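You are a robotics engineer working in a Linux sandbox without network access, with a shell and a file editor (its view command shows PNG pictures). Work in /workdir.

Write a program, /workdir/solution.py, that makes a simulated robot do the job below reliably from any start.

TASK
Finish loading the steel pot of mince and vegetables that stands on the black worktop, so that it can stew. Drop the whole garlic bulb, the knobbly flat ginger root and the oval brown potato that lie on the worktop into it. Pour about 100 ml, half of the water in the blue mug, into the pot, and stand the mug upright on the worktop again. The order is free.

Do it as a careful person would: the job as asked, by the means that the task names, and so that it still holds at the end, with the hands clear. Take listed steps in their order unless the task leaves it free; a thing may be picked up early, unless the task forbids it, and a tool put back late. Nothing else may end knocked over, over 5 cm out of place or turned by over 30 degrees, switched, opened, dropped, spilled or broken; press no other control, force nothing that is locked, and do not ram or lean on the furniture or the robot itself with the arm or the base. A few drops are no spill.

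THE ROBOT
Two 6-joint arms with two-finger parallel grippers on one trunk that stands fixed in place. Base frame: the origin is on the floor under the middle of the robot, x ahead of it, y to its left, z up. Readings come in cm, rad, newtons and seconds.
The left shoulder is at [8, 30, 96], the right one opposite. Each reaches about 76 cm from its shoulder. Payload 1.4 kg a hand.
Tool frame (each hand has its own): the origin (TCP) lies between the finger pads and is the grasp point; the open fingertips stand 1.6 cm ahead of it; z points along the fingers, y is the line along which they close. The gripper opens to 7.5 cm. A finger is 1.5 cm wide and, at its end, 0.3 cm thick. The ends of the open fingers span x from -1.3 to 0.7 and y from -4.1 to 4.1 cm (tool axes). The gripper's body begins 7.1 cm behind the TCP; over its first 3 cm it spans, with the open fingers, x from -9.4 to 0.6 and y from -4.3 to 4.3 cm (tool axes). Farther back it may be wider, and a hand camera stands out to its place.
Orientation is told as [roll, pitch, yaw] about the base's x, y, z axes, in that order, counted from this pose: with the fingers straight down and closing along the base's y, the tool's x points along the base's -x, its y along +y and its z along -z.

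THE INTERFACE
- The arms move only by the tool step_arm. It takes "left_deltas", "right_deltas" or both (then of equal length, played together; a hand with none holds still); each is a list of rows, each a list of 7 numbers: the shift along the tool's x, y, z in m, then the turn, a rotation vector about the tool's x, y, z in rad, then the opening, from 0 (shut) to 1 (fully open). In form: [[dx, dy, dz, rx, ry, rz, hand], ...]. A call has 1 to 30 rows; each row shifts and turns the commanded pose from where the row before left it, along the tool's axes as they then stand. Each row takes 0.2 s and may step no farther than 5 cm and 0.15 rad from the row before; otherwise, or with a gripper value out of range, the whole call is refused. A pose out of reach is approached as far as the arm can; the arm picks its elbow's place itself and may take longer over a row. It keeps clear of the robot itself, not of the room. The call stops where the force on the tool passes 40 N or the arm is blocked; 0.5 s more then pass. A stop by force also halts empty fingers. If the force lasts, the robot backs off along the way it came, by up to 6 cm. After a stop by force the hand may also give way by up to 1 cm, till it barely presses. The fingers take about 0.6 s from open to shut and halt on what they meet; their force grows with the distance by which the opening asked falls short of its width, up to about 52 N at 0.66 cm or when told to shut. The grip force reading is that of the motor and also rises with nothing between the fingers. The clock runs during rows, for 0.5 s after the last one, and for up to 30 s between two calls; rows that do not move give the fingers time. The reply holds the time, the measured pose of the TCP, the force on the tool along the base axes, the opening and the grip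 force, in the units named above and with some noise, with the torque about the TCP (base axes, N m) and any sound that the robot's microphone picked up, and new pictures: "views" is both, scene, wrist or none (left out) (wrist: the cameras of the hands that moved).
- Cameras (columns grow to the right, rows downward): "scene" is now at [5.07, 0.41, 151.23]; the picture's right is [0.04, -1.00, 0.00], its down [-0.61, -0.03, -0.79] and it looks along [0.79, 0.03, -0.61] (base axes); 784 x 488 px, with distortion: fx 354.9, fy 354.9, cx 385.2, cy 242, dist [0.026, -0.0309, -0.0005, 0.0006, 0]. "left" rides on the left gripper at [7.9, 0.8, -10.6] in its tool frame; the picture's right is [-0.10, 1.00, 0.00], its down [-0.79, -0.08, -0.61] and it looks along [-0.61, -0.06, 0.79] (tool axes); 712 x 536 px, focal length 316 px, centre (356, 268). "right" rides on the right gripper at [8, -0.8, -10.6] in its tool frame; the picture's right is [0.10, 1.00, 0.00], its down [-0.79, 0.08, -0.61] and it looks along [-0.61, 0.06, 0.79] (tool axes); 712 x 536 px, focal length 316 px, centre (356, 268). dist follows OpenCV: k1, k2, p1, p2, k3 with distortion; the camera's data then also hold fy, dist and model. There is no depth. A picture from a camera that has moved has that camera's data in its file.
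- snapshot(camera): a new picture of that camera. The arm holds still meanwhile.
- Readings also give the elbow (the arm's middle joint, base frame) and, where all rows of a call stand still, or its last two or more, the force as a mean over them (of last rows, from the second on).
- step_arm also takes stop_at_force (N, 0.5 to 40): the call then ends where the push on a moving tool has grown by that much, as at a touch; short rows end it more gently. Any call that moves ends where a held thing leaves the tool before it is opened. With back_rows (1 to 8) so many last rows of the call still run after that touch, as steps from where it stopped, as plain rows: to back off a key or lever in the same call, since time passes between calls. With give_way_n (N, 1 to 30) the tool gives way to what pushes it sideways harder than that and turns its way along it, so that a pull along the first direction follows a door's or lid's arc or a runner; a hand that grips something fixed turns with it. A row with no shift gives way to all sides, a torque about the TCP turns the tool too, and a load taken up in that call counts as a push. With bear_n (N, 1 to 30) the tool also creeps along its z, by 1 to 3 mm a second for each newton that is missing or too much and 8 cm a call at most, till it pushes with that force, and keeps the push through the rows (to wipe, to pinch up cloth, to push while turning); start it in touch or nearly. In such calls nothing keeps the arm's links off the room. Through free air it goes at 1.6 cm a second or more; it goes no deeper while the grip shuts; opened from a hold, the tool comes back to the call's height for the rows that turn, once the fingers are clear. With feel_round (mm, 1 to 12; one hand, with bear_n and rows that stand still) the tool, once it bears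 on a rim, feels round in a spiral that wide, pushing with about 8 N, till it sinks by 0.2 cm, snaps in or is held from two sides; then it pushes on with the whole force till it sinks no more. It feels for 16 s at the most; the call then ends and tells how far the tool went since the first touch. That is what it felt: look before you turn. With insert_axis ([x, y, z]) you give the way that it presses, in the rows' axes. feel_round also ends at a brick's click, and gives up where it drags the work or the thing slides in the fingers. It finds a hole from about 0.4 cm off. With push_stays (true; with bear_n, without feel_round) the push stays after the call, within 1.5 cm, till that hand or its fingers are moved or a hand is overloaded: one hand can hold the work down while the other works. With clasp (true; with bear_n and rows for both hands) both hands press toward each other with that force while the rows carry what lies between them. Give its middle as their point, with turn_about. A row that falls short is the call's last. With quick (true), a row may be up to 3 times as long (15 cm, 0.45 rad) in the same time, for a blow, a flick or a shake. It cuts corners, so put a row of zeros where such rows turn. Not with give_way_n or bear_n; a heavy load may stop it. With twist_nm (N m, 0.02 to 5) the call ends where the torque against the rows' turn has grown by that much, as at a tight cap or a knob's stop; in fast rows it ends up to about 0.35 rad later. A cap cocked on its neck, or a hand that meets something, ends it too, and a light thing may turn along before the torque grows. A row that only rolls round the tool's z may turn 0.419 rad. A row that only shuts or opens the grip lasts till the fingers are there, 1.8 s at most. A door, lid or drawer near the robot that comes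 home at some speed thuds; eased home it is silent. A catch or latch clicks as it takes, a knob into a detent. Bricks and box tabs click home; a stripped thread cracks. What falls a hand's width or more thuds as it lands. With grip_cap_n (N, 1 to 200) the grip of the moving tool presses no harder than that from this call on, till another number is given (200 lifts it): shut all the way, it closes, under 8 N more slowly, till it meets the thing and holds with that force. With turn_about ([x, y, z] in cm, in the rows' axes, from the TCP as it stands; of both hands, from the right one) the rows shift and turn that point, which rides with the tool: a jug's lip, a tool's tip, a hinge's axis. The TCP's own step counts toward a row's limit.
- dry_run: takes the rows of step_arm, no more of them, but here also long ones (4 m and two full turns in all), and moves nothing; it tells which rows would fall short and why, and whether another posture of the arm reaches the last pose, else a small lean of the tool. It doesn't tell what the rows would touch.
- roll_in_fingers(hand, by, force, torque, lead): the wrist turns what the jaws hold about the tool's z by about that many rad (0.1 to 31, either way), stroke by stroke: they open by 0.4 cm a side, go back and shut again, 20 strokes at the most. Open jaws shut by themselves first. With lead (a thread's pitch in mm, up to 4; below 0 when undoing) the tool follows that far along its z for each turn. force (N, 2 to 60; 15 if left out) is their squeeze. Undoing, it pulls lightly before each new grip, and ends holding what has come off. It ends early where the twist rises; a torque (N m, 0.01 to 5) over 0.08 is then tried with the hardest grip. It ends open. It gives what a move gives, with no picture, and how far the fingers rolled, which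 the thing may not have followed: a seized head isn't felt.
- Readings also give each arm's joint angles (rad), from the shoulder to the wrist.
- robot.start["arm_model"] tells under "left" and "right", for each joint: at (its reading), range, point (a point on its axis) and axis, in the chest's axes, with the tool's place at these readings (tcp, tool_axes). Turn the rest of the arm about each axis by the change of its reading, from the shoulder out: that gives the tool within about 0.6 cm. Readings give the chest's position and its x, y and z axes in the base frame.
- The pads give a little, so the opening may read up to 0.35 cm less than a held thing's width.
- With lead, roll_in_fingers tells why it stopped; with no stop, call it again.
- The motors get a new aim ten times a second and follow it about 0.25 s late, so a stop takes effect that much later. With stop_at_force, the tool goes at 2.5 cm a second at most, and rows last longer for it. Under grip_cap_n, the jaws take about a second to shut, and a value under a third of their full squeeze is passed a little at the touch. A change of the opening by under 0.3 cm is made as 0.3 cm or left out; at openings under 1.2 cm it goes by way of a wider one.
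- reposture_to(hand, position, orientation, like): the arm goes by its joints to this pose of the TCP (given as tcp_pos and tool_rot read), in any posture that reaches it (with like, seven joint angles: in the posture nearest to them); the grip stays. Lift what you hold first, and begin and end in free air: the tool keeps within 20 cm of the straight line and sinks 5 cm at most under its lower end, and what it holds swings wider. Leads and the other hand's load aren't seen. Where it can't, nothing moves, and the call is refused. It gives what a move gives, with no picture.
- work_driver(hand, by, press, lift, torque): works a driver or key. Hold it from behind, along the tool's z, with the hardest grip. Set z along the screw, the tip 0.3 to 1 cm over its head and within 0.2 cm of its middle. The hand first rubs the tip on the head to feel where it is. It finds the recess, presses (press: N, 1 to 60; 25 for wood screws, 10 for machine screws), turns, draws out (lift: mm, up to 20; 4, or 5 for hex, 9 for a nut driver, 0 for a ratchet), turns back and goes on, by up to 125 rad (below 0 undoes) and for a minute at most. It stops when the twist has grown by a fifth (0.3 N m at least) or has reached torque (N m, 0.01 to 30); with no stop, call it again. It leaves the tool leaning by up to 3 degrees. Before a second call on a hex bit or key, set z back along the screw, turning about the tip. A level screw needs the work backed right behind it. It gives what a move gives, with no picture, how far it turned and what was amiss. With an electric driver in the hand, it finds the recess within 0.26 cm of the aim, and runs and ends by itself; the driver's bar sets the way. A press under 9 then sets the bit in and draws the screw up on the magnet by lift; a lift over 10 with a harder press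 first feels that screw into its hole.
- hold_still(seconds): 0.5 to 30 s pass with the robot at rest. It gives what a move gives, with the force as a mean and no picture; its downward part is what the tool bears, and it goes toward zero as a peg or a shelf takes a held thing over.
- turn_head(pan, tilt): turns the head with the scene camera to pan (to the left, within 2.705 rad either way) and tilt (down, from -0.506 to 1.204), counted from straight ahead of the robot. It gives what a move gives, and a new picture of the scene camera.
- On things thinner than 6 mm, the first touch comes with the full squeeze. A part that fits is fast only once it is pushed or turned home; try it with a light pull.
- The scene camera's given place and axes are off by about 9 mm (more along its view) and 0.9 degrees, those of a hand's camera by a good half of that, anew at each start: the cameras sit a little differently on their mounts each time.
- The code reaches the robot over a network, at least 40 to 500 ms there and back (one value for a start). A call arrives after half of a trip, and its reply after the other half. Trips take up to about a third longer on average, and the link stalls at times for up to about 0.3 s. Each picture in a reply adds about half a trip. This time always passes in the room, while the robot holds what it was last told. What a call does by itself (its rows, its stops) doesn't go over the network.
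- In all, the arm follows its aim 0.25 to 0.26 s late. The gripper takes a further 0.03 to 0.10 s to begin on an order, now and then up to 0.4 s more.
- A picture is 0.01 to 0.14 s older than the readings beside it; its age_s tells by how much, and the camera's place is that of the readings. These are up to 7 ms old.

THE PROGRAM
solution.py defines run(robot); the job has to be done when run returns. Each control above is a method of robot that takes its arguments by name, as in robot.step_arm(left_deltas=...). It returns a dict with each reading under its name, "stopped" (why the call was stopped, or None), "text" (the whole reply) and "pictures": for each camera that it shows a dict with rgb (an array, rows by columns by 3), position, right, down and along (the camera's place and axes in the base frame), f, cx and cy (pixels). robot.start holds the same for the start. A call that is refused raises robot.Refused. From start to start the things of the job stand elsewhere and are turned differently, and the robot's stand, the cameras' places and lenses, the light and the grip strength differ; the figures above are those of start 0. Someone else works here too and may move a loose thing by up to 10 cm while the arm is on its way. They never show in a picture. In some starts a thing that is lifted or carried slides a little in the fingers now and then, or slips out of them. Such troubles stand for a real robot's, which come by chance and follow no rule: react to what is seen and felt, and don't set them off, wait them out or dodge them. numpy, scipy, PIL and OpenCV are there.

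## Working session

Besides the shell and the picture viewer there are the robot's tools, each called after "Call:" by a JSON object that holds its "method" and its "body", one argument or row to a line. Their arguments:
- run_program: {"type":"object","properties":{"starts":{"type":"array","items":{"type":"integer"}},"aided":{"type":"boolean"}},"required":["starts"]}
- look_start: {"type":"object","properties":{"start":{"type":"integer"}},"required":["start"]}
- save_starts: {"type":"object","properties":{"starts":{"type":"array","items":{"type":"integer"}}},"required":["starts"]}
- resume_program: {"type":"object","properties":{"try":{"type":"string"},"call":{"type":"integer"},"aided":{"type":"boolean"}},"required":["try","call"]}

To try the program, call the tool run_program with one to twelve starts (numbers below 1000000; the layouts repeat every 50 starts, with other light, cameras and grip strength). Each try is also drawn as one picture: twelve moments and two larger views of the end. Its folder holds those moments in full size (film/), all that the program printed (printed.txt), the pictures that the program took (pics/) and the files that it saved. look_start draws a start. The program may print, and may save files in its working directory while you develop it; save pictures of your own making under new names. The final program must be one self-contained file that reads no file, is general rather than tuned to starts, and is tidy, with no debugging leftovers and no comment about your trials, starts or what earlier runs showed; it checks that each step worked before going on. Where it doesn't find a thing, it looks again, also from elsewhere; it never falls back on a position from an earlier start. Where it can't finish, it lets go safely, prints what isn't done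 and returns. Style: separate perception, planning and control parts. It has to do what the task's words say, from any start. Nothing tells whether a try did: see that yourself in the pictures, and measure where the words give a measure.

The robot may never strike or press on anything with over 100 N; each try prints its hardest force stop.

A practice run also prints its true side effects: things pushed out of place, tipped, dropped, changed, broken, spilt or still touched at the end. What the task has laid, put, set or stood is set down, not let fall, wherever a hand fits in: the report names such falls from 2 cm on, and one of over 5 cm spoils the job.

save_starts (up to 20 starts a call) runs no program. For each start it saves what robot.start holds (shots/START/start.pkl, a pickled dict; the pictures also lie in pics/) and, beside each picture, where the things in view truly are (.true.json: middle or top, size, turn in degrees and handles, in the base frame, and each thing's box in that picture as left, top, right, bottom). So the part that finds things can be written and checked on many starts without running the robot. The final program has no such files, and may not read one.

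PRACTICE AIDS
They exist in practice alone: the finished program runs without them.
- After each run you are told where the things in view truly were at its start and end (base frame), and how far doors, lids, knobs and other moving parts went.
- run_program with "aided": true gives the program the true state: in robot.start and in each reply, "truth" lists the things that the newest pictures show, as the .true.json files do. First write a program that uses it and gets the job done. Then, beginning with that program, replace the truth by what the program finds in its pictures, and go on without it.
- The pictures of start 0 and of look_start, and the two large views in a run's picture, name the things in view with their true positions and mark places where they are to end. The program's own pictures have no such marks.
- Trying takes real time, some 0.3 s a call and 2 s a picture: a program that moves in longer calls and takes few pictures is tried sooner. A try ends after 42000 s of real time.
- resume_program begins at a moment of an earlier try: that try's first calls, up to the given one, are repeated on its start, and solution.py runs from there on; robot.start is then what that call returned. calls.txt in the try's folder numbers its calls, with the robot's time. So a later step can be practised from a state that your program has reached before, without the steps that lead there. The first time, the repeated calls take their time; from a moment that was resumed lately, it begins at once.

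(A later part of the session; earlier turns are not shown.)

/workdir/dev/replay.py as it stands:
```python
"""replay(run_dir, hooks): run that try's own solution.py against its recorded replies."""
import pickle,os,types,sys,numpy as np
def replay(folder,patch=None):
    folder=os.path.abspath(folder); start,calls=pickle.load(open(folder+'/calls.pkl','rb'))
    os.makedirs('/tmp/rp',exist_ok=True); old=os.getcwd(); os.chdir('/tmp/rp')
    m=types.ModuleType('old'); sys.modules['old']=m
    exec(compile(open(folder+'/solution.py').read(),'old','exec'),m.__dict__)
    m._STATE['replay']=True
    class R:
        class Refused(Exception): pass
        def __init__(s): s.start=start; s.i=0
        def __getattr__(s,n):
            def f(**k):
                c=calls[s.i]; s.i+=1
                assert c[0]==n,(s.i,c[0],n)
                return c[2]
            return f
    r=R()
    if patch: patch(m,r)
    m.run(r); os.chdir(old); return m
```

```bash
cd /workdir; cat src/60_control.py
```

```text
# ======================================================================================
# Control
# ======================================================================================

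ROW_SECONDS = 0.2
LANDMARK_TOLERANCE = 1.7


class Mishap(Exception):
    """A step did not work out as it should have."""


def required(value, problem):
    if value is None:
        raise Mishap(problem)
    return value


class Arm:
    """Moves one arm along planned postures, and learns from its camera where the hand truly is.

    The true joint angles differ from those read by offsets, and the scene as the head saw it is shifted
    against the arm; a Kalman filter tracks both. The soft joints are commanded ahead of the aim by what
    the load, the friction and the last error call for.
    """
    FRICTION = np.radians([0.22, 0.42, 0.35, 0.3, 0.18, 0.22])

    def __init__(self, robot, side):
        self.robot, self.side = robot, side
        self.motors, self.linkage = Linkage(side), Linkage(side)
        self.reply = robot.start
        self.command = self.read_pose
        self.opening = FULL_OPENING
        self.mount = self.read_pose.inverse() @ View(robot.start["pictures"][side]).camera
        self.lead, self.way = np.zeros((2, 6))
        self.doubt = np.diag(np.r_[np.radians([1.5, 1.0, 1.0, 3.0, 3.0, 3.5]), 1.0, 1.0, 0.5] ** 2)
        self.load = NO_LOAD
        self.tolerance = LANDMARK_TOLERANCE

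    def reading(self, name):
        return self.reply[f"{self.side}_{name}"]

    @property
    def read_pose(self):
        axes = Rotation.from_euler("xyz", self.reading("tool_rot")).as_matrix() @ FINGERS_DOWN
        return Pose(np.array(self.reading("tcp_pos"), float), axes)

    @property
    def joints(self):
        return self.motors.joints(self.read_pose) + self.linkage.offsets

    @property
    def tool(self):
        return self.linkage.pose(self.joints)

    @property
    def width(self):
        return self.reading("width")

    def command_for(self, joints, sag):
        """The pose to command so that the joints come to rest in this posture."""
        return self.motors.pose(joints - self.linkage.offsets - sag + self.lead + self.FRICTION * self.way)

    def play(self, poses, **options):
        """Send the tool through these commanded poses, one row for each."""
        rows = []
        for pose in poses:
            step = self.command.inverse() @ pose
            turn = rotation_vector(step.axes)
            count = max(1, math.ceil(length(step.position) / 4.5), math.ceil(length(turn) / 0.14))
            for k in range(count):
                shift = rotation(-turn * k / count) @ step.position / count / 100
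                rows.append([float(value) for value in (*shift, *(turn / count), self.opening / FULL_OPENING)])
            self.command = pose
        for first in range(0, len(rows), 30):
            self.reply = self.robot.step_arm(**{f"{self.side}_deltas": rows[first:first + 30]}, **options)
            if self.reply["stopped"]:
                self.take_up_after_stop()
                raise Mishap(f"the {self.side} arm was stopped ({self.reply['stopped']})")

    def take_up_after_stop(self):
        """A stop drops the command to where the tool was, and a load then bends the joints anew."""
        sag = self.linkage.sag(self.joints, self.load)
        self.lead, self.way = np.zeros(6), np.sign(sag)
        self.command = self.command_for(self.joints, sag)
        if self.load[3] and "blocked" in self.reply["stopped"]:
            self.linkage.most_lag = max(min(self.linkage.most_lag, self.linkage.lag(self.joints, self.load) + 0.01), 0.09)

    def follow(self, path, speed=18.0, turn_speed=0.5, load=None, rest=0):
        """Go along a path of postures, easing in and out; the load changes to the given one on the way."""
        poses = self.linkage.pose(path)
        turns = length(rotation_vector(poses.axes[1:] @ np.swapaxes(poses.axes[:-1], 1, 2)))
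        steps = np.maximum(length(np.diff(poses.position, axis=0)) / speed, turns / turn_speed)
        times = np.cumsum(np.r_[0, steps + 1e-6])
        load = self.load if load is None else load
        count = max(math.ceil(1.4 * times[-1] / ROW_SECONDS) + 1, 2 if load is self.load else 6)
        lead, previous, commands = self.lead, path[0], []
        for part in np.arange(1, count + 1) / count:
            eased = part - 0.7 * math.sin(TURN * part) / TURN
            joints = np.array([np.interp(eased * times[-1], times, column) for column in path.T])
            self.way = np.clip(self.way + (joints - previous) / 0.002, -1, 1)
            self.lead = lead * (0.4 + 0.6 * math.exp(-length(joints - path[0]) / 0.4))
            sag = (1 - eased) * self.linkage.sag(joints, self.load) + eased * self.linkage.sag(joints, load)
            commands.append(self.command_for(joints, sag))
            previous = joints
        self.load = load
        self.play(commands + commands[-1:] * rest)

    def settle(self, goal, tolerance=0.2, tries=4):
        """Work off what is left of the error at a posture. Returns the remaining distance of the TCP."""
        aim = self.linkage.pose(goal)
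        for attempt in range(tries + 1):
            miss = length(self.tool.position - aim.position)
            twist = length(rotation_vector(self.tool.axes @ aim.axes.T))
            if (miss < tolerance and twist < 0.06 * tolerance) or attempt == tries:
                return miss
            self.lead = np.clip(self.lead + 0.7 * (goal - self.joints), -0.06, 0.06)
            self.follow(np.array([goal, goal]))

    def move_straight(self, goal, speed=6.0, **options):
        path = straight_path(self.linkage, self.tool, goal)
        if self.linkage.margin(path[-1]) < -0.15:
            raise Mishap(f"the {self.side} arm cannot reach that far")
        self.follow(path, speed, **options)
        return path[-1]

    def shut(self, squeeze=200.0):
        self.opening = 0.0
        self.play([self.command] * 5, grip_cap_n=squeeze)

    def open(self, opening, rows=1):
        """Open the fingers, evenly over this many rows."""
        for self.opening in np.linspace(self.width, opening, rows + 1)[1:]:
            self.play([self.command] * (1 + 2 // rows))

    def wait(self, seconds):
        self.play([self.command] * max(1, round(seconds / ROW_SECONDS)))

    def picture(self):
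        self.play([self.command], views="wrist")
        return View(self.reply["pictures"][self.side])

    def calibrate_camera(self):
        """With the open hand before the tiled wall: find the camera's mount and the hand's true bearing."""
        view = self.picture()
        mount = camera_mount(view, self.read_pose)
        if mount is not None:
            self.mount = mount
        self.level(view)
        return mount is not None

    def look(self):
        return self.level(self.picture())

    def level(self, view):
        """Correct the hand's orientation by the room's straight edges in its view, and place the view."""
        view.camera = self.tool @ self.mount
        hide_hand(view, self.tool, self.width)
        slopes = np.c_[self.linkage.jacobian(self.joints, self.tool.position)[3:], np.zeros((3, 3))]
        self.doubt[:6, :6] += np.eye(6) * 0.005 ** 2
        doubt = math.sqrt(np.trace(slopes @ self.doubt @ slopes.T) / 3)
        correction, noise = room_correction(view, doubt)
        self.learn(slopes, correction, noise + np.eye(3) * 0.004 ** 2)
        view.camera = self.tool @ self.mount
        return view

    def locate(self, view, thing):
        """Find a standing thing in this arm's view and use it as a landmark. Returns it as seen.

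        A thing that is well off its place may have been moved. Only if it is still off after the head
        has looked again is the error taken to be the arm's.
        """
        slopes = np.c_[self.linkage.jacobian(self.joints, thing.position)[:3], np.eye(3)]
        self.doubt[6:, 6:] += np.eye(3) * 0.25 ** 2
        seen = required(find_again(view, thing, 3.2), f"the {thing.shape.name} is not where it was")
        error, noise = thing.position - seen.position, np.diag([0.45, 0.45, 0.05]) ** 2
        if length(error) > self.tolerance:
            self.tolerance += LANDMARK_TOLERANCE
            self.doubt[6:, 6:] += np.eye(3) * 0.7 ** 2
            raise Mishap(f"the {thing.shape.name} is {length(error):.1f} cm from where it was")
        self.tolerance = LANDMARK_TOLERANCE
        in_view = view.camera.inverse() @ seen.pose
        self.learn(slopes, error, noise)
        view.camera = self.tool @ self.mount
        pose = view.camera @ in_view
        return standing(thing.shape, pose.position, azimuth(pose.axes[:, 0]))

    def learn(self, slopes, error, noise):
        gain = self.doubt @ slopes.T @ np.linalg.inv(slopes @ self.doubt @ slopes.T + noise)
        change = gain @ error
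        self.linkage.offsets = self.linkage.offsets + change[:6]
        self.linkage.base = self.linkage.base + change[6:]
        self.doubt = self.doubt - gain @ slopes @ self.doubt


def head_view(robot, pan, tilt):
    """A levelled picture of the scene camera."""
    view = View(robot.turn_head(pan=pan, tilt=tilt)["pictures"]["scene"])
    view.camera = Pose(view.eye, rotation(room_correction(view, 0.018)[0]) @ view.camera.axes)
    return view
```

```bash
cd /workdir; cat src/70_job.py
```

```text
# ======================================================================================
# Skills: keeping track of the scene, and handling things in it
# ======================================================================================

HEAD_VIEWS = [(-0.05, 0.85), (-0.45, 0.8), (0.35, 0.8), (-0.1, 0.65), (-0.1, 1.05)]
FOOD_SQUEEZE = 30.0
MUG_SQUEEZE = 200.0
LEAST_PINCH_DEPTH = 1.3


class Scene:
    """The things on the worktop and the foods in the pot, as last seen."""

    def __init__(self, robot):
        self.robot = robot
        self.things, self.in_pot = {}, {}
        self.pot_view = self.pot_aim = None
        self.front = math.inf       # the worktop reaches at least this far toward the robot

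    @property
    def pot(self):
        return self.things[POT.name]

    def obstacles(self, without=None):
        return [thing for name, thing in {**self.things, **self.in_pot}.items() if name != without]

    def note(self, thing):
        if thing is not None:
            self.things[thing.shape.name] = thing
            if isinstance(thing.shape, Food):
                self.front = min(self.front, thing.position[0])

    def survey(self, enough):
        """Find everything anew with the head, from further angles till enough() holds. Returns whether it does."""
        last_pot, self.things = self.things.get(POT.name), {}
        for aim in HEAD_VIEWS:
            view = head_view(self.robot, *aim)
            if POT.name not in self.things:
                self.note(find_pot(view, last_pot))
                self.pot_view, self.pot_aim = view, aim
            for shape, find in ((MUG, find_mug), (BOTTLE, find_bottle)):
                self.note(self.things.get(shape.name) or find(view))
            if POT.name in self.things:
                for food in FOODS:
                    if food.name not in {**self.things, **self.in_pot}:
                        self.note(find_food(view, food, self.pot, list(self.things.values())))
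                if enough():
                    return True
        if POT.name not in self.things:
            raise Mishap("the pot is not to be seen")
        return False

    def check_pot(self):
        moved = find_moved_pot(head_view(self.robot, *self.pot_aim), self.pot)
        if moved is not None:
            self.note(moved)
            raise Mishap("the pot has been moved")


class Hand:
    """What one arm can do among the things of the scene."""

    def __init__(self, arm, scene):
        self.arm, self.linkage, self.scene = arm, arm.linkage, scene
        self.held = None        # the thing in the fingers, in the tool frame
        self.home = None        # that thing as it stood
        self.grip = None
        self.way_out = None     # the postures through which it has been lifted and carried
        self.water = 0.0
        sign = self.linkage.sign
        self.rest = self.linkage.joints(Pose(np.array([27.0, 42.0 * sign, 111.0]), tool_axes(0.5 * sign, 0.6)))

    # ---- the empty hand ----

    def wake(self):
        """Raise the hand from where it starts, calibrate its camera against the tiles and rest it."""
        arm = self.arm
        x, y, z = arm.tool.position
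        arm.follow(straight_path(self.linkage, arm.tool, Pose(np.array([x - 3.0, y, max(z, 101.0)]), tool_axes(0.0, 0.2))))
        arm.follow(chain(arm.joints, self.rest, 12))
        for heading, pitch in ((0.0, 1.3), (0.25, 1.15), (-0.25, 1.15)):
            facing_wall = Pose(np.array([36.0, 33.0 * self.linkage.sign, 119.0]), tool_axes(heading, pitch))
            arm.follow(chain(arm.joints, self.linkage.joints(facing_wall), 12), rest=1)
            if arm.calibrate_camera():
                break
        arm.follow(chain(arm.joints, self.rest, 12))

    def route(self, goal):
        riders = riders_with(max(self.arm.opening, self.arm.width), self.held)
        return plan_route(self.linkage, self.arm.joints, goal, riders, self.scene.obstacles())

    def travel(self, goal):
        self.arm.follow(required(self.route(goal), f"there is no free way for the {self.arm.side} arm"), rest=1)

    def withdraw(self):
        """Bring the hand to its rest; where it is hemmed in, first back along its fingers and up."""
        arm = self.arm
        for _ in range(5):
            if np.abs(arm.joints - self.rest).max() < 0.2:
                return
            route = self.route(self.rest)
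            if route is None:
                back = self.linkage.joints(arm.tool.shifted(2.0 * UP - 3.0 * arm.tool.z))
                route = chain(arm.joints, np.clip(back, Linkage.LOWEST, Linkage.HIGHEST), 6)
            arm.follow(route, rest=1)
        raise Mishap(f"the {arm.side} arm cannot get back to its rest")

    def grips(self, thing):
        plan = mug_grips if thing.shape is MUG else food_grips
        return plan(self.linkage, thing, self.scene.obstacles(thing.shape.name))

    def reach_for(self, thing, grip, stops):
        """Bring the open fingers round a thing, looking and correcting at each stop on the way in."""
        arm = self.arm
        arm.opening = grip.opening
        self.travel(self.linkage.joints(grip.backed_off(stops[0])))
        for back in (*stops[1:], 0.0):
            thing = arm.locate(arm.look(), thing)
            self.scene.note(thing)
            grips = self.grips(thing)
            changes = [length(rotation_vector(other.pose.axes @ grip.pose.axes.T)) for other in grips]
            if not grips or min(changes) > 0.5:
                raise Mishap(f"the {thing.shape.name} cannot be taken as planned")
            grip = grips[np.argmin([other.cost + 15 * change for other, change in zip(grips, changes)])]
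            miss = arm.settle(arm.move_straight(grip.backed_off(back)), 0.2 if back == 0 else 0.3)
        if miss > 0.8:
            arm.move_straight(grip.backed_off(stops[0]))
            raise Mishap(f"the fingers did not get round the {thing.shape.name}")
        return thing, grip

    # ---- holding things ----

    def take(self, thing, grip, stops, squeeze):
        self.home, self.grip = self.reach_for(thing, grip, stops)
        self.held, self.way_out = Thing(thing.shape, self.arm.tool.inverse() @ self.home.pose), None
        del self.scene.things[thing.shape.name]
        self.arm.shut(squeeze)
        self.check_hold()

    def is_holding(self):
        shape = self.held.shape
        return 0.15 < self.arm.width < 2.0 if shape is MUG else self.arm.width > 0.55 * shape.grip_width

    def check_hold(self):
        if not self.is_holding():
            raise Mishap(f"the {self.held.shape.name} is not in the fingers")

    def lift(self, speed, load=None):
        self.way_out = self.arm.joints[None]
        lifted = (self.home.pose @ self.held.pose.inverse()).shifted(1.4 * UP + 0.9 * self.grip.retreat)
        posture = self.arm.move_straight(lifted, speed, load=load, rest=2)
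        self.way_out = posture[None]
        self.check_hold()
        return posture

    def set_down(self):
        """Stand what is held at its former place, and hand its weight over to the worktop."""
        arm, is_mug = self.arm, self.held.shape is MUG

        def place():
            return plan_stand(self.linkage, self.held, arm.load, self.home, self.scene.front, self.scene.obstacles())[0]

        above = self.linkage.joints(place().shifted(2.3 * UP))
        route = self.mug_route(above) if is_mug else self.route(above)
        if route is None:
            reached = np.argmin(length(self.way_out - arm.joints))
            route = np.vstack([arm.joints, self.way_out[reached::-1]])
        arm.follow(route, 9.0, 0.25, rest=2)
        if is_mug:
            self.held = self.see_mug() or self.held
        goal = place()
        arm.settle(arm.move_straight(goal.shifted(1.0 * UP), 3.0), 0.3, 3)
        down = arm.move_straight(goal, 1.5)
        arm.follow(chain(down, down, 2), load=NO_LOAD, rest=2)
        stood = arm.tool @ self.held.pose
        self.home = standing(self.held.shape, level_part(stood.position) + WORKTOP_Z * UP, azimuth(stood.axes[:, 0]))

    def clear(self):
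        """Set down whatever is still held, draw the fingers off it, and bring the hand to its rest."""
        arm = self.arm
        if self.held is not None:
            if self.way_out is not None and self.is_holding():
                self.set_down()
            self.scene.note(self.home)
            self.held = None
            arm.open(self.grip.opening, 4)
            arm.move_straight(arm.tool.shifted(5.0 * self.grip.retreat), 4.0, load=NO_LOAD)
        self.withdraw()

    # ---- the foods ----

    def rate_food_grip(self, food):
        """The best grip on a food, and its cost together with that of the way into the pot."""
        for grip in self.grips(food):
            held = Thing(food.shape, grip.pose.inverse() @ food.pose)
            others = self.scene.obstacles(food.shape.name)
            return grip, grip.cost + 0.3 * plan_release(self.linkage, held, grip.opening, self.scene.pot, others)[1]
        return None, math.inf

    def put_in_pot(self, food, grip):
        arm, scene, name = self.arm, self.scene, food.shape.name
        self.take(food, grip, (7.0, 3.5), FOOD_SQUEEZE)
        release, _ = plan_release(self.linkage, self.held, self.grip.opening, scene.pot, scene.obstacles())
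        required(release, f"the {name} cannot be brought into the pot")
        self.lift(6.0)
        self.way_out = route = required(self.route(release), f"there is no free way for the {name}")
        highest = np.clip(np.argmax(self.linkage.pose(route).position[:, 2]), 1, len(route) - 2)
        arm.follow(route[:highest + 1])
        self.check_hold()
        scene.check_pot()
        arm.follow(route[highest:], 12.0, rest=1)
        arm.settle(release, 0.5, 2)
        self.check_hold()
        self.held = None
        arm.open(self.grip.opening)

    def look_into_pot(self):
        posture = plan_pot_view(self.linkage, self.arm.mount, self.scene.pot, self.scene.obstacles())
        self.arm.opening = FULL_OPENING
        self.travel(required(posture, "no hand can look into the pot"))
        return self.arm.look()

    # ---- the mug ----

    def measure_water(self, least, most):
        """Look into the standing mug; this also shows where its handle is."""
        arm, scene = self.arm, self.scene
        arm.opening = FULL_OPENING
        for depth_seen in (9.5, 12.0, 8.0):
            mug = scene.things[MUG.name]
            posture = plan_water_view(self.linkage, arm.mount, mug, scene.obstacles(), depth_seen)
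            if posture is not None:
                self.travel(posture)
                arm.settle(posture, 0.6, 1)
                view = arm.look()
                mug = with_mug_handle(view, arm.locate(view, mug))
                scene.note(mug)
                water = find_water(view, mug, least, most)
                if water is not None:
                    return water
        raise Mishap("the water in the mug is not to be seen")

    def rate_mug_grip(self, mug, water, use_cost):
        """Of the best pinch at each pitch and on each side of the mug, the best for a use, and its cost."""
        kinds = {}
        for grip in self.grips(mug):
            side = dot(grip.pose.position - mug.position, grip.pose.axes[:, 1]) > 0
            kinds.setdefault((side, round(float(angle_between(grip.pose.z, -UP)) / 0.1)), grip)
        choices = [(None, math.inf)]
        for grip in list(kinds.values())[:12]:
            held = Thing(MUG, grip.pose.inverse() @ mug.pose)
            lifting = strain_cost(self.linkage, self.linkage.joints(grip.backed_off(2.3)), mug_load(held, water))
            choices.append((grip, grip.cost + 0.5 * lifting + use_cost(held)))
        return min(choices, key=lambda choice: choice[1])

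    def plan_pour(self, held, waters):
        return plan_pour(self.linkage, held, waters, self.scene.pot, self.scene.obstacles(MUG.name))

    def rate_pour(self, mug, waters):
        return self.rate_mug_grip(mug, waters[0], lambda held: self.plan_pour(held, waters)[1])

    def see_mug(self, just_taken=False):
        """The mug's pose in the hand as the hand's camera shows it now, or None."""
        view = self.arm.look()
        view.camera = self.arm.mount
        return find_held_mug(view, self.held, just_taken)

    def check_mug(self, just_taken=False):
        self.check_hold()
        self.held = required(self.see_mug(just_taken), "the mug does not show in the fingers as it should")
        if dot(self.held.top - FINGERTIP, self.held.pose.z) < LEAST_PINCH_DEPTH:
            raise Mishap("the mug has slid too far down the fingers")

    @property
    def mug_tilt(self):
        return angle_between((self.arm.tool @ self.held.pose).z, UP)

    def mug_route(self, goal):
        most_tilt = max(tilt_keeping(self.water) - TILT_RESERVE, self.mug_tilt) + 0.01
        return plan_carry(self.linkage, self.arm.joints, goal, self.held, self.scene.pot, self.scene.obstacles(), most_tilt)

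    def carry_mug(self, tool):
        route = required(self.mug_route(self.linkage.joints(tool)), "there is no free way for the mug")
        self.way_out = np.vstack([self.way_out, route])
        self.arm.follow(route, 9.0, 0.2, rest=2)

    def pick_up_mug(self, mug, grip, water):
        self.water = water
        self.take(mug, grip, (6.0, 3.7), MUG_SQUEEZE)
        self.check_mug(just_taken=True)
        self.scene.check_pot()
        self.arm.settle(self.lift(2.0, mug_load(self.held, water)), 0.4, 3)
        self.check_mug()

    def bring_mug_nearer(self, mug, water):
        """Move the mug to where the other hand can take it, too."""
        scene = self.scene
        place = handover_place(self.linkage, mug, scene.pot, scene.front)

        def stand(held):
            return plan_stand(self.linkage, held, mug_load(held, water), place, scene.front, scene.obstacles(MUG.name))

        grip, _ = self.rate_mug_grip(mug, water, lambda held: stand(held)[1])
        self.pick_up_mug(mug, required(grip, "the mug cannot be taken"), water)
        tool, _ = stand(self.held)
        self.carry_mug(tool.shifted(2.3 * UP))
        self.home, self.way_out = Thing(MUG, tool @ self.held.pose), self.way_out[-1:]

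    def tip(self, pour, tilt, turn_speed):
        """Turn the mug about its lip to this tilt."""
        path = self.linkage.joints(pour.tool(self.held, np.linspace(self.mug_tilt, tilt, 12)), within_reach=True)
        path += np.linspace(1, 0, 12)[:, None] * (self.arm.joints - path[0])
        self.water = min(self.water, water_kept(tilt))
        self.arm.follow(path, 4.0, turn_speed, mug_load(self.held, self.water), rest=2)
        return path[-1]

    def pour(self, mug, grip, waters):
        """Take the mug, which holds the first of two amounts, and tip it over the pot till it keeps the second."""
        arm, scene = self.arm, self.scene
        ready, last = tilt_keeping(waters[0]) - TILT_RESERVE, tilt_keeping(waters[1])
        self.pick_up_mug(mug, grip, waters[0])
        pour = required(self.plan_pour(self.held, waters)[0], "the mug cannot be tipped over the pot")
        self.carry_mug(pour.tool(self.held, ready))
        scene.check_pot()
        self.check_mug()
        if arm.settle(self.tip(pour, ready, 0.1), 0.5, 2) > 2.0:
            raise Mishap("the mug has not come to its place over the pot")
        try:
            self.tip(pour, last - 0.07, 0.09)
            self.check_mug()
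            arm.settle(self.tip(pour, last, 0.05), 0.25, 2)
            arm.wait(3.0)
        finally:
            self.tip(pour, ready, 0.2)
            arm.wait(1.0)


# ======================================================================================
# The job
# ======================================================================================

PORTION = 100.0
PORTION_TOLERANCE = 14.0
LIKELY_FILL = (140.0, 280.0)
AWKWARD_POUR = 7.0
ROUNDS = 8


class Job:
    """Each step works in rounds: it looks, returns True if its part is done, and else acts."""

    def __init__(self, robot):
        self.scene = Scene(robot)
        self.hands = [Hand(Arm(robot, side), self.scene) for side in ("right", "left")]
        self.patches_before = {}
        self.first_water = None
        self.poured = 0.0
        self.extra = 0.0
        self.has_tipped = self.has_moved_mug = False

    def persist(self, step, *arguments):
        """Run a step, with the hands cleared before each round, till it is done. Returns whether it is."""
        for _ in range(ROUNDS):
            try:
                for hand in self.hands:
                    hand.clear()
                if step(*arguments):
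                    return True
            except Mishap as mishap:
                print(f"Looking again: {mishap}.")
        return False

    def nearest_hand(self, thing):
        return min(self.hands, key=lambda hand: length(thing.position - hand.linkage.base))

    def load_food(self, food):
        scene = self.scene

        def is_found(view):
            if food.name in self.patches_before:
                patches = patches_in_pot(view, scene.pot, food.colour)
                seen = find_new_in_pot(self.patches_before[food.name], patches, food, scene.pot)
                if seen is not None:
                    scene.in_pot[food.name] = seen
                    scene.things.pop(food.name, None)
            return food.name in {**scene.things, **scene.in_pot}

        if not scene.survey(lambda: is_found(scene.pot_view)) and food.name in self.patches_before:
            is_found(self.nearest_hand(scene.pot).look_into_pot())
        if food.name in scene.in_pot:
            return True
        thing = required(scene.things.get(food.name), f"the {food.name} is not to be seen")
        self.patches_before[food.name] = patches_in_pot(scene.pot_view, scene.pot, food.colour)
        hand, grip, _ = min(((hand, *hand.rate_food_grip(thing)) for hand in self.hands), key=lambda choice: choice[2])
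        hand.put_in_pot(thing, required(grip, f"neither hand can take the {food.name}"))
        return False

    def pour_water(self):
        scene = self.scene
        scene.survey(lambda: MUG.name in scene.things)
        nearest = self.nearest_hand(required(scene.things.get(MUG.name), "the mug is not to be seen standing"))
        water = nearest.measure_water(*(LIKELY_FILL if self.first_water is None else (20.0, self.first_water + 20.0)))
        self.first_water = self.first_water or water
        self.poured = self.first_water - water
        if self.poured > PORTION - PORTION_TOLERANCE:
            return True
        if self.has_tipped:
            self.extra += 0.5 * min(PORTION - self.poured, 40.0)
        self.has_tipped = False
        mug, waters = scene.things[MUG.name], (water, self.first_water - PORTION - self.extra)
        hand, grip, cost = min(((hand, *hand.rate_pour(mug, waters)) for hand in self.hands), key=lambda choice: choice[2])
        if cost > AWKWARD_POUR and not self.has_moved_mug:
            nearest.bring_mug_nearer(mug, water)
            self.has_moved_mug = True
        elif cost < INFEASIBLE:
            if hand is not nearest:
                nearest.withdraw()
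            hand.pour(mug, grip, waters)
            self.has_tipped = True
        else:
            self.has_moved_mug = False
            raise Mishap("the mug cannot be taken so that it pours into the pot")
        return False

    def do(self):
        """Returns what is not done."""
        for hand in self.hands:
            hand.wake()
        undone = [f"the {food.name} is not seen in the pot" for food in FOODS if not self.persist(self.load_food, food)]
        if not self.persist(self.pour_water):
            undone.append(f"the pouring is not finished (about {self.poured:.0f} ml are measured)")
        elif self.poured > PORTION + 2 * PORTION_TOLERANCE:
            undone.append(f"too much water has left the mug (about {self.poured:.0f} ml)")
        if not self.persist(lambda: True):
            undone.append("the hands are not clear")
        return undone


def run(robot):
    job = Job(robot)
    try:
        undone = job.do()
    except Mishap as mishap:
        undone = [f"nothing is loaded, as {mishap}"]
    if undone:
        print("Not done: " + "; ".join(undone) + ".")
    else:
        print(f"Done: the three foods are in the pot, and about {job.poured:.0f} ml of water.")
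```

```bash
cd /workdir; cat dev/rec.py; cat dev/grab.py; ls runs | tail -12; ls dev
```

```text
# ---- practice harness ----
import pickle as _pk, traceback as _tb
np.set_printoptions(suppress=True,precision=2,linewidth=220)
_DBG=open('dbg.txt','w'); _CALLS=[]; _STATE={}
def P(*a): print(f'[{len(_CALLS)}|{_STATE.get("clock",0):.0f}s]',*a,file=_DBG,flush=True)
def _truth(name):
    t=_STATE.get('truth')
    if isinstance(t,dict): t=t.get('things',t)
    for x in t or []:
        if x['name']==name: return x
class _Rec:
    def __init__(s,robot): s._r=robot; s.start=robot.start; s.Refused=robot.Refused
    def __getattr__(s,n):
        def f(**k):
            r=getattr(s._r,n)(**k); _CALLS.append((n,k,r)); _STATE['clock']=r.get('clock',_STATE.get('clock',0))
            if r.get('truth'): _STATE['truth']=r['truth']
            if r.get('stopped'): P('STOPPED',r['stopped'])
            for w in ('thud','sound','heard','click','splash'):
                if w in r['text']: P('TEXT',[l for l in r['text'].split('\n') if w in l]); break
            return r
        return f
def _wrap(owner,name,after,before=None):
    raw=owner[name] if isinstance(owner,dict) else owner.__dict__[name]; static=isinstance(raw,staticmethod); f=raw.__func__ if static else raw
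    def g(*a,**k):
        b=before(*a,**k) if before else None
        r=f(*a,**k); after(r,b,*a,**k); return r
    if isinstance(owner,dict): owner[name]=g
    else: setattr(owner,name,staticmethod(g) if static else g)
_G=globals(); _d=lambda x:np.degrees(x).round(1)
_wrap(Arm,'follow',lambda r,b,a,path,*x,**k:P('  go',a.side[0],a.tool.position.round(1),'err',a.tool.position-a.linkage.pose(path[-1]).position,'dq',_d(a.joints-path[-1]),'lead',_d(a.lead),'w',a.width))
_wrap(Arm,'learn',lambda r,b,a,s,e,n:P('  learn',a.side[0],*(('rot',_d(e),'sd',_d(np.sqrt(np.diag(n)))) if not s[:,6:].any() else ('pos',e)),'off',_d(a.linkage.offsets),'base',a.linkage.base-a.motors.base))
_wrap(Arm,'shut',lambda r,b,a,*x:P('shut',a.width,a.reading('finger_force')))
_wrap(Arm,'calibrate_camera',lambda r,b,a:P('mount',r,a.mount.position))
_f=lambda t:(*t.position[:2].round(1).tolist(),round(float(_d(azimuth(t.pose.axes[:,0])))))
_wrap(Scene,'survey',lambda r,b,j,w:P('survey',{n[:6]:_f(t) for n,t in j.things.items()},'in pot',{n[:6]:_f(t)[:2] for n,t in j.in_pot.items()}))
_wrap(Hand,'reach_for',lambda r,b,h,t,g,s:P('reached',t.shape.name,h.arm.side,'q',_d(h.arm.joints),'cost',round(r[1].cost,2),'pitch',_d(angle_between(r[1].pose.z,-UP))))
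def _seen(r,b,h,*a,**k):
    if r is None: P('held: NOT SEEN'); return
    P('held: moved',(h.held.pose.inverse()@r.pose).carry(np.array([9.5*UP]))[0]-9.5*UP,_d(rotation_vector(r.pose.axes@h.held.pose.axes.T)),'depth %.2f w %.2f'%(dot(r.top-FINGERTIP,r.pose.z),h.arm.width),'tilt',_d(angle_between((h.arm.tool@r.pose).z,UP)),'centre',(h.arm.tool@r.pose).carry(np.array([[1.9,0,4.75]]))[0],*(['truth',{k:v for k,v in (_truth('mug') or {}).items() if k in('centre','tilt')}] if _STATE.get('truth') else []))
_wrap(Hand,'see_mug',_seen)
_wrap(_G,'find_water',lambda r,b,v,m,*a:P('water',r and round(r),'depth',r and round(depth_of_water(r),2)))
_wrap(Hand,'tip',lambda r,b,h,p,t,s:P('tipped to',_d(t),'is',_d(h.mug_tilt),'lip',p.lip-h.scene.pot.position,'dir',_d(p.direction),'lip angle',_d((p.lip_angle+np.pi)%TURN-np.pi),'q',_d(h.arm.joints)))
_wrap(Arm,'wait',lambda r,b,a,s:P('waited',s,'tilt',[_d(h.mug_tilt) for h in _STATE['job'].hands if h.held is not None],(_truth('mug') or {}).get('tilt')))
_wrap(Job,'__init__',lambda r,b,j,rb:_STATE.update(job=j))
def _rel(r,b,a,*x):
    j=_STATE['job']
    if POT.name in j.scene.things: P('opened at',a.tool.position-j.scene.pot.position,'w',a.width)
_wrap(Arm,'open',_rel)
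_wrap(_G,'find_new_in_pot',lambda r,b,x,y,f,p:P('patch',f.name,ndimage.binary_opening(y&~ndimage.binary_dilation(x),np.ones((4,4))).sum()/16))
_wrap(_G,'find_moved_pot',lambda r,b,v,p:r and P('POT MOVED',(r.position-p.position)[:2]))
_wrap(Hand,'rate_pour',lambda r,b,h,m,w:r[0] and P('pour rating',h.arm.side,round(r[1],1),'wrist offset',_d(h.linkage.offsets[3])))
def _lag(r,b,a,*x,**k):
    if a.load[3]: P('  go lag',_d(a.motors.joints(a.command)-a.motors.joints(a.read_pose)),'model',_d(a.linkage.lag(a.joints,a.load)),'F',a.reading('force'))
_wrap(Arm,'play',_lag)
_init=Mishap.__init__
def _mi(s,*a): _init(s,*a); P('MISHAP',*a)
Mishap.__init__=_mi
_run=run
def run(robot):
    try: _run(_Rec(robot))
    except Exception: P(_tb.format_exc()); print(_tb.format_exc()[-900:])
    finally:
        if not _STATE.get('replay'): _pk.dump((robot.start,_CALLS),open('calls.pkl','wb'))
"""grab.py folder: pickle the inputs of the perception calls of a run (plain data) to folder/inputs.pkl"""
import sys,pickle; sys.path.insert(0,'/workdir/dev')
from replay import replay
import numpy as np
def plain(m,x):
    if isinstance(x,m.View): return ('view',dict(rgb=x.rgb.astype(np.float16),focal=x.focal,centre=x.centre,hidden=x.hidden.copy(),cam=(x.camera.position.copy(),x.camera.axes.copy())))
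    if isinstance(x,m.Thing): return ('thing',x.shape.name,x.shape not in (m.POT,m.MUG,m.BOTTLE,*m.FOODS),x.pose.position.copy(),x.pose.axes.copy())
    if isinstance(x,m.Shape): return ('shape',x.name)
    if isinstance(x,list): return ('list',[plain(m,y) for y in x])
    return ('raw',x)
def grab(folder,names=('find_held_mug','find_again','find_pot','find_water','patches_in_pot','find_food','find_mug')):
    out=[]
    def patch(m,r):
        for n in names:
            def w(f,n=n):
                def g(*a):
                    args=[plain(m,x) for x in a]; res=f(*a)
                    h=[h for h in m._STATE['job'].hands if h.held is not None]
                    out.append(dict(fn=n,i=r.i,args=args,res=plain(m,res),truth=m._STATE.get('truth'),tool=(h[0].arm.tool.position,h[0].arm.tool.axes) if h else None)); return res
                return g
            setattr(m,n,w(getattr(m,n)))
    replay(folder,patch); pickle.dump(out,open(folder+'/inputs.pkl','wb'))
def inputs(folder,fn):
    import sol
    sh={s.name:s for s in (sol.POT,sol.MUG,sol.BOTTLE,*sol.FOODS)}
    def back(x):
        if x[0]=='view':
            v=object.__new__(sol.View); d=x[1]; v.rgb=d['rgb'].astype(np.float32); v.focal=d['focal']; v.centre=d['centre']; v.hidden=d['hidden']; v.camera=sol.Pose(*d['cam']); return v
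        if x[0]=='thing': return sol.Thing(sol.overturned(sh[x[1]]) if x[2] else sh[x[1]],sol.Pose(x[3],x[4]))
        if x[0]=='shape': return sh[x[1]]
        if x[0]=='list': return [back(y) for y in x[1]]
        return x[1]
    return [dict(c,args=[back(a) for a in c['args']],res=back(c['res'])) for c in pickle.load(open(folder+'/inputs.pkl','rb')) if c['fn']==fn]
if __name__=='__main__':
    for f in sys.argv[1:]: grab(f)
006_start13
007_start13
008_start0
008_start4
008_start6
009_start13
010_start4
011_start14
011_start18
011_start50
011_start54
012_start14
blk.py
build.py
draw.py
e1.py
e2.py
e3.py
e4.py
exp_base.py
fitfood.py
fitsag.py
gin.py
grab.py
grab_held.py
grab_track.py
held7.pkl
kin.py
lv.py
mont.py
obs.pkl
press.py
rec.py
replay.py
sheet.py
sol.py
spy.py
t1.py
t2.py
ta.py
th.py
tp.py
tpot.py
tq.py
ts.py
vis.py
vis2.py
```

```bash
cd /workdir; grep -v '  go\|learn\|patch\|survey\|mount' runs/011_start54/dbg.txt | cut -c1-260 | head -70; echo; cat dev/gin.py; ls runs/012_start14; cat runs/012_start14/dbg.txt | tail -30 | cut -c1-250
```

```text
[16|43s] reached potato right q [ 13.7   8.9 103.4  47.7   1.8   4.9] cost 0.0 pitch 20.0
[17|45s] shut 6.36 26.5
[22|58s] opened at [-3.26 -3.24  6.54] w 7.47
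[31|86s] reached ginger root left q [-50.5  36.3  67.5  51.6  26.1  43.7] cost 0.99 pitch 35.0
[32|89s] shut 2.13 26.9
[33|91s] STOPPED stopped in row 1 (left hand): the held thing left the tool; the commanded pose is now the measured one
[33|91s] MISHAP the left arm was stopped (stopped in row 1 (left hand): the held thing left the tool; the commanded pose is now the measured one)
[37|96s] opened at [-14.91 -15.61   2.17] w 5.12
[46|123s] reached ginger root left q [-51.3  41.   61.2  54.5  33.5  51.9] cost 1.1 pitch 40.0
[47|126s] shut 2.15 25.8
[49|132s] STOPPED stopped in row 6 (left hand): the held thing left the tool; the commanded pose is now the measured one
[49|132s] MISHAP the left arm was stopped (stopped in row 6 (left hand): the held thing left the tool; the commanded pose is now the measured one)
[53|137s] opened at [-14.96 -18.71  11.89] w 5.1
[62|164s] reached ginger root left q [-52.7  43.   56.5  55.2  25.4  42.9] cost 0.81 pitch 35.0
[63|167s] shut 2.19 27.0
[68|182s] opened at [-1.78  5.71  6.58] w 5.1
[76|208s] reached garlic bulb left q [ -4.6   2.5 117.2  26.  -22.  -28.5] cost 0.54 pitch 40.0
[77|211s] shut 5.4 27.9
[82|225s] opened at [ 6.06 -2.    6.23] w 7.46
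[87|242s] water 205 depth 3.58
[87|242s] pour rating right 5.2 wrist offset 2.0
[93|258s] reached mug right q [ 8.9 21.5 85.  28.8 -0.9 -1.1] cost 0.83 pitch 45.0
[94|260s] shut 0.96 54.8
[95|261s] held: moved [0.47 0.   0.61] [-1.2  5.1  1.2] depth 3.65 w 0.96 tilt 5.2 centre [ 54.17 -25.13  97.59] truth {'centre': [55.2, -25.1, 96.8], 'tilt': 1}
[98|267s] held: moved [ 0.05  0.07 -0.06] [-0.6 -1.4  0.8] depth 3.70 w 0.93 tilt 1.2 centre [ 54.38 -25.18  98.42] truth {'centre': [55.6, -25.4, 97.6], 'tilt': 5}
[99|272s] STOPPED stopped in row 10 (right hand): the held thing left the tool; the commanded pose is now the measured one
[99|272s] MISHAP the right arm was stopped (stopped in row 10 (right hand): the held thing left the tool; the commanded pose is now the measured one)
[103|276s] opened at [  2.17 -28.15  15.5 ] w 3.6
[109|294s] water 205 depth 3.58
[109|294s] pour rating right 5.6 wrist offset 2.2
[117|311s] MISHAP the mug is 1.8 cm from where it was
[122|327s] water 205 depth 3.58
[122|327s] pour rating right 5.6 wrist offset 2.1
[130|346s] MISHAP the mug is 2.3 cm from where it was
[135|362s] water 206 depth 3.54
[135|362s] pour rating right 5.5 wrist offset 2.1
[149|390s] MISHAP the fingers did not get round the mug
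[154|406s] water 206 depth 3.54
[154|406s] pour rating right 5.6 wrist offset 1.8
[168|434s] MISHAP the fingers did not get round the mug
[174|452s] water 206 depth 3.54
[174|452s] MISHAP the mug cannot be taken
[181|474s] water 206 depth 3.54
[181|474s] MISHAP the mug cannot be taken
[188|495s] water 206 depth 3.54
[188|495s] MISHAP the mug cannot be taken

def run(robot):
    np.set_printoptions(suppress=True,precision=2,linewidth=200)
    r=robot.start
    def pose(r): return Pose(np.array(r['right_tcp_pos']),Rotation.from_euler('xyz',r['right_tool_rot']).as_matrix()@FINGERS_DOWN)
    p0=pose(r); A=p0.axes; fwd=unit(level_part(A[:,2])); cur=np.zeros(3)
    def go(to,op,n=3,**k):
        nonlocal cur
        d=A.T@(to-cur)/100; cur=to
        return robot.step_arm(right_deltas=[[*map(float,d/n),0,0,0,op]]*n+[[0,0,0,0,0,0,op]]*2,**k)
    for i,(dx,dz) in enumerate([(0,0),(0,-.6),(0,-1.2),(.9,-1.2),(.9,-.3),(.9,.6),(0,.6)]):
        to=dx*fwd+dz*UP; r=go(to,.62); q=pose(r).position-p0.position
        r=go(to,0.0,grip_cap_n=30.,views='wrist'); print(dx,dz,'moved',q@fwd,q[2],'F',r['right_force'],'w',r['right_width'],r['right_finger_force'])
        cv2.imwrite(f'g{i}.png',r['pictures']['right']['rgb'][130:400,200:520,::-1]); go(to,.62,1)
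calls.txt
film
film.png
g0.png
g1.png
g2.png
g3.png
g4.png
g5.png
g6.png
pics
printed.txt
solution.pycat: runs/012_start14/dbg.txt: No such file or directory
```

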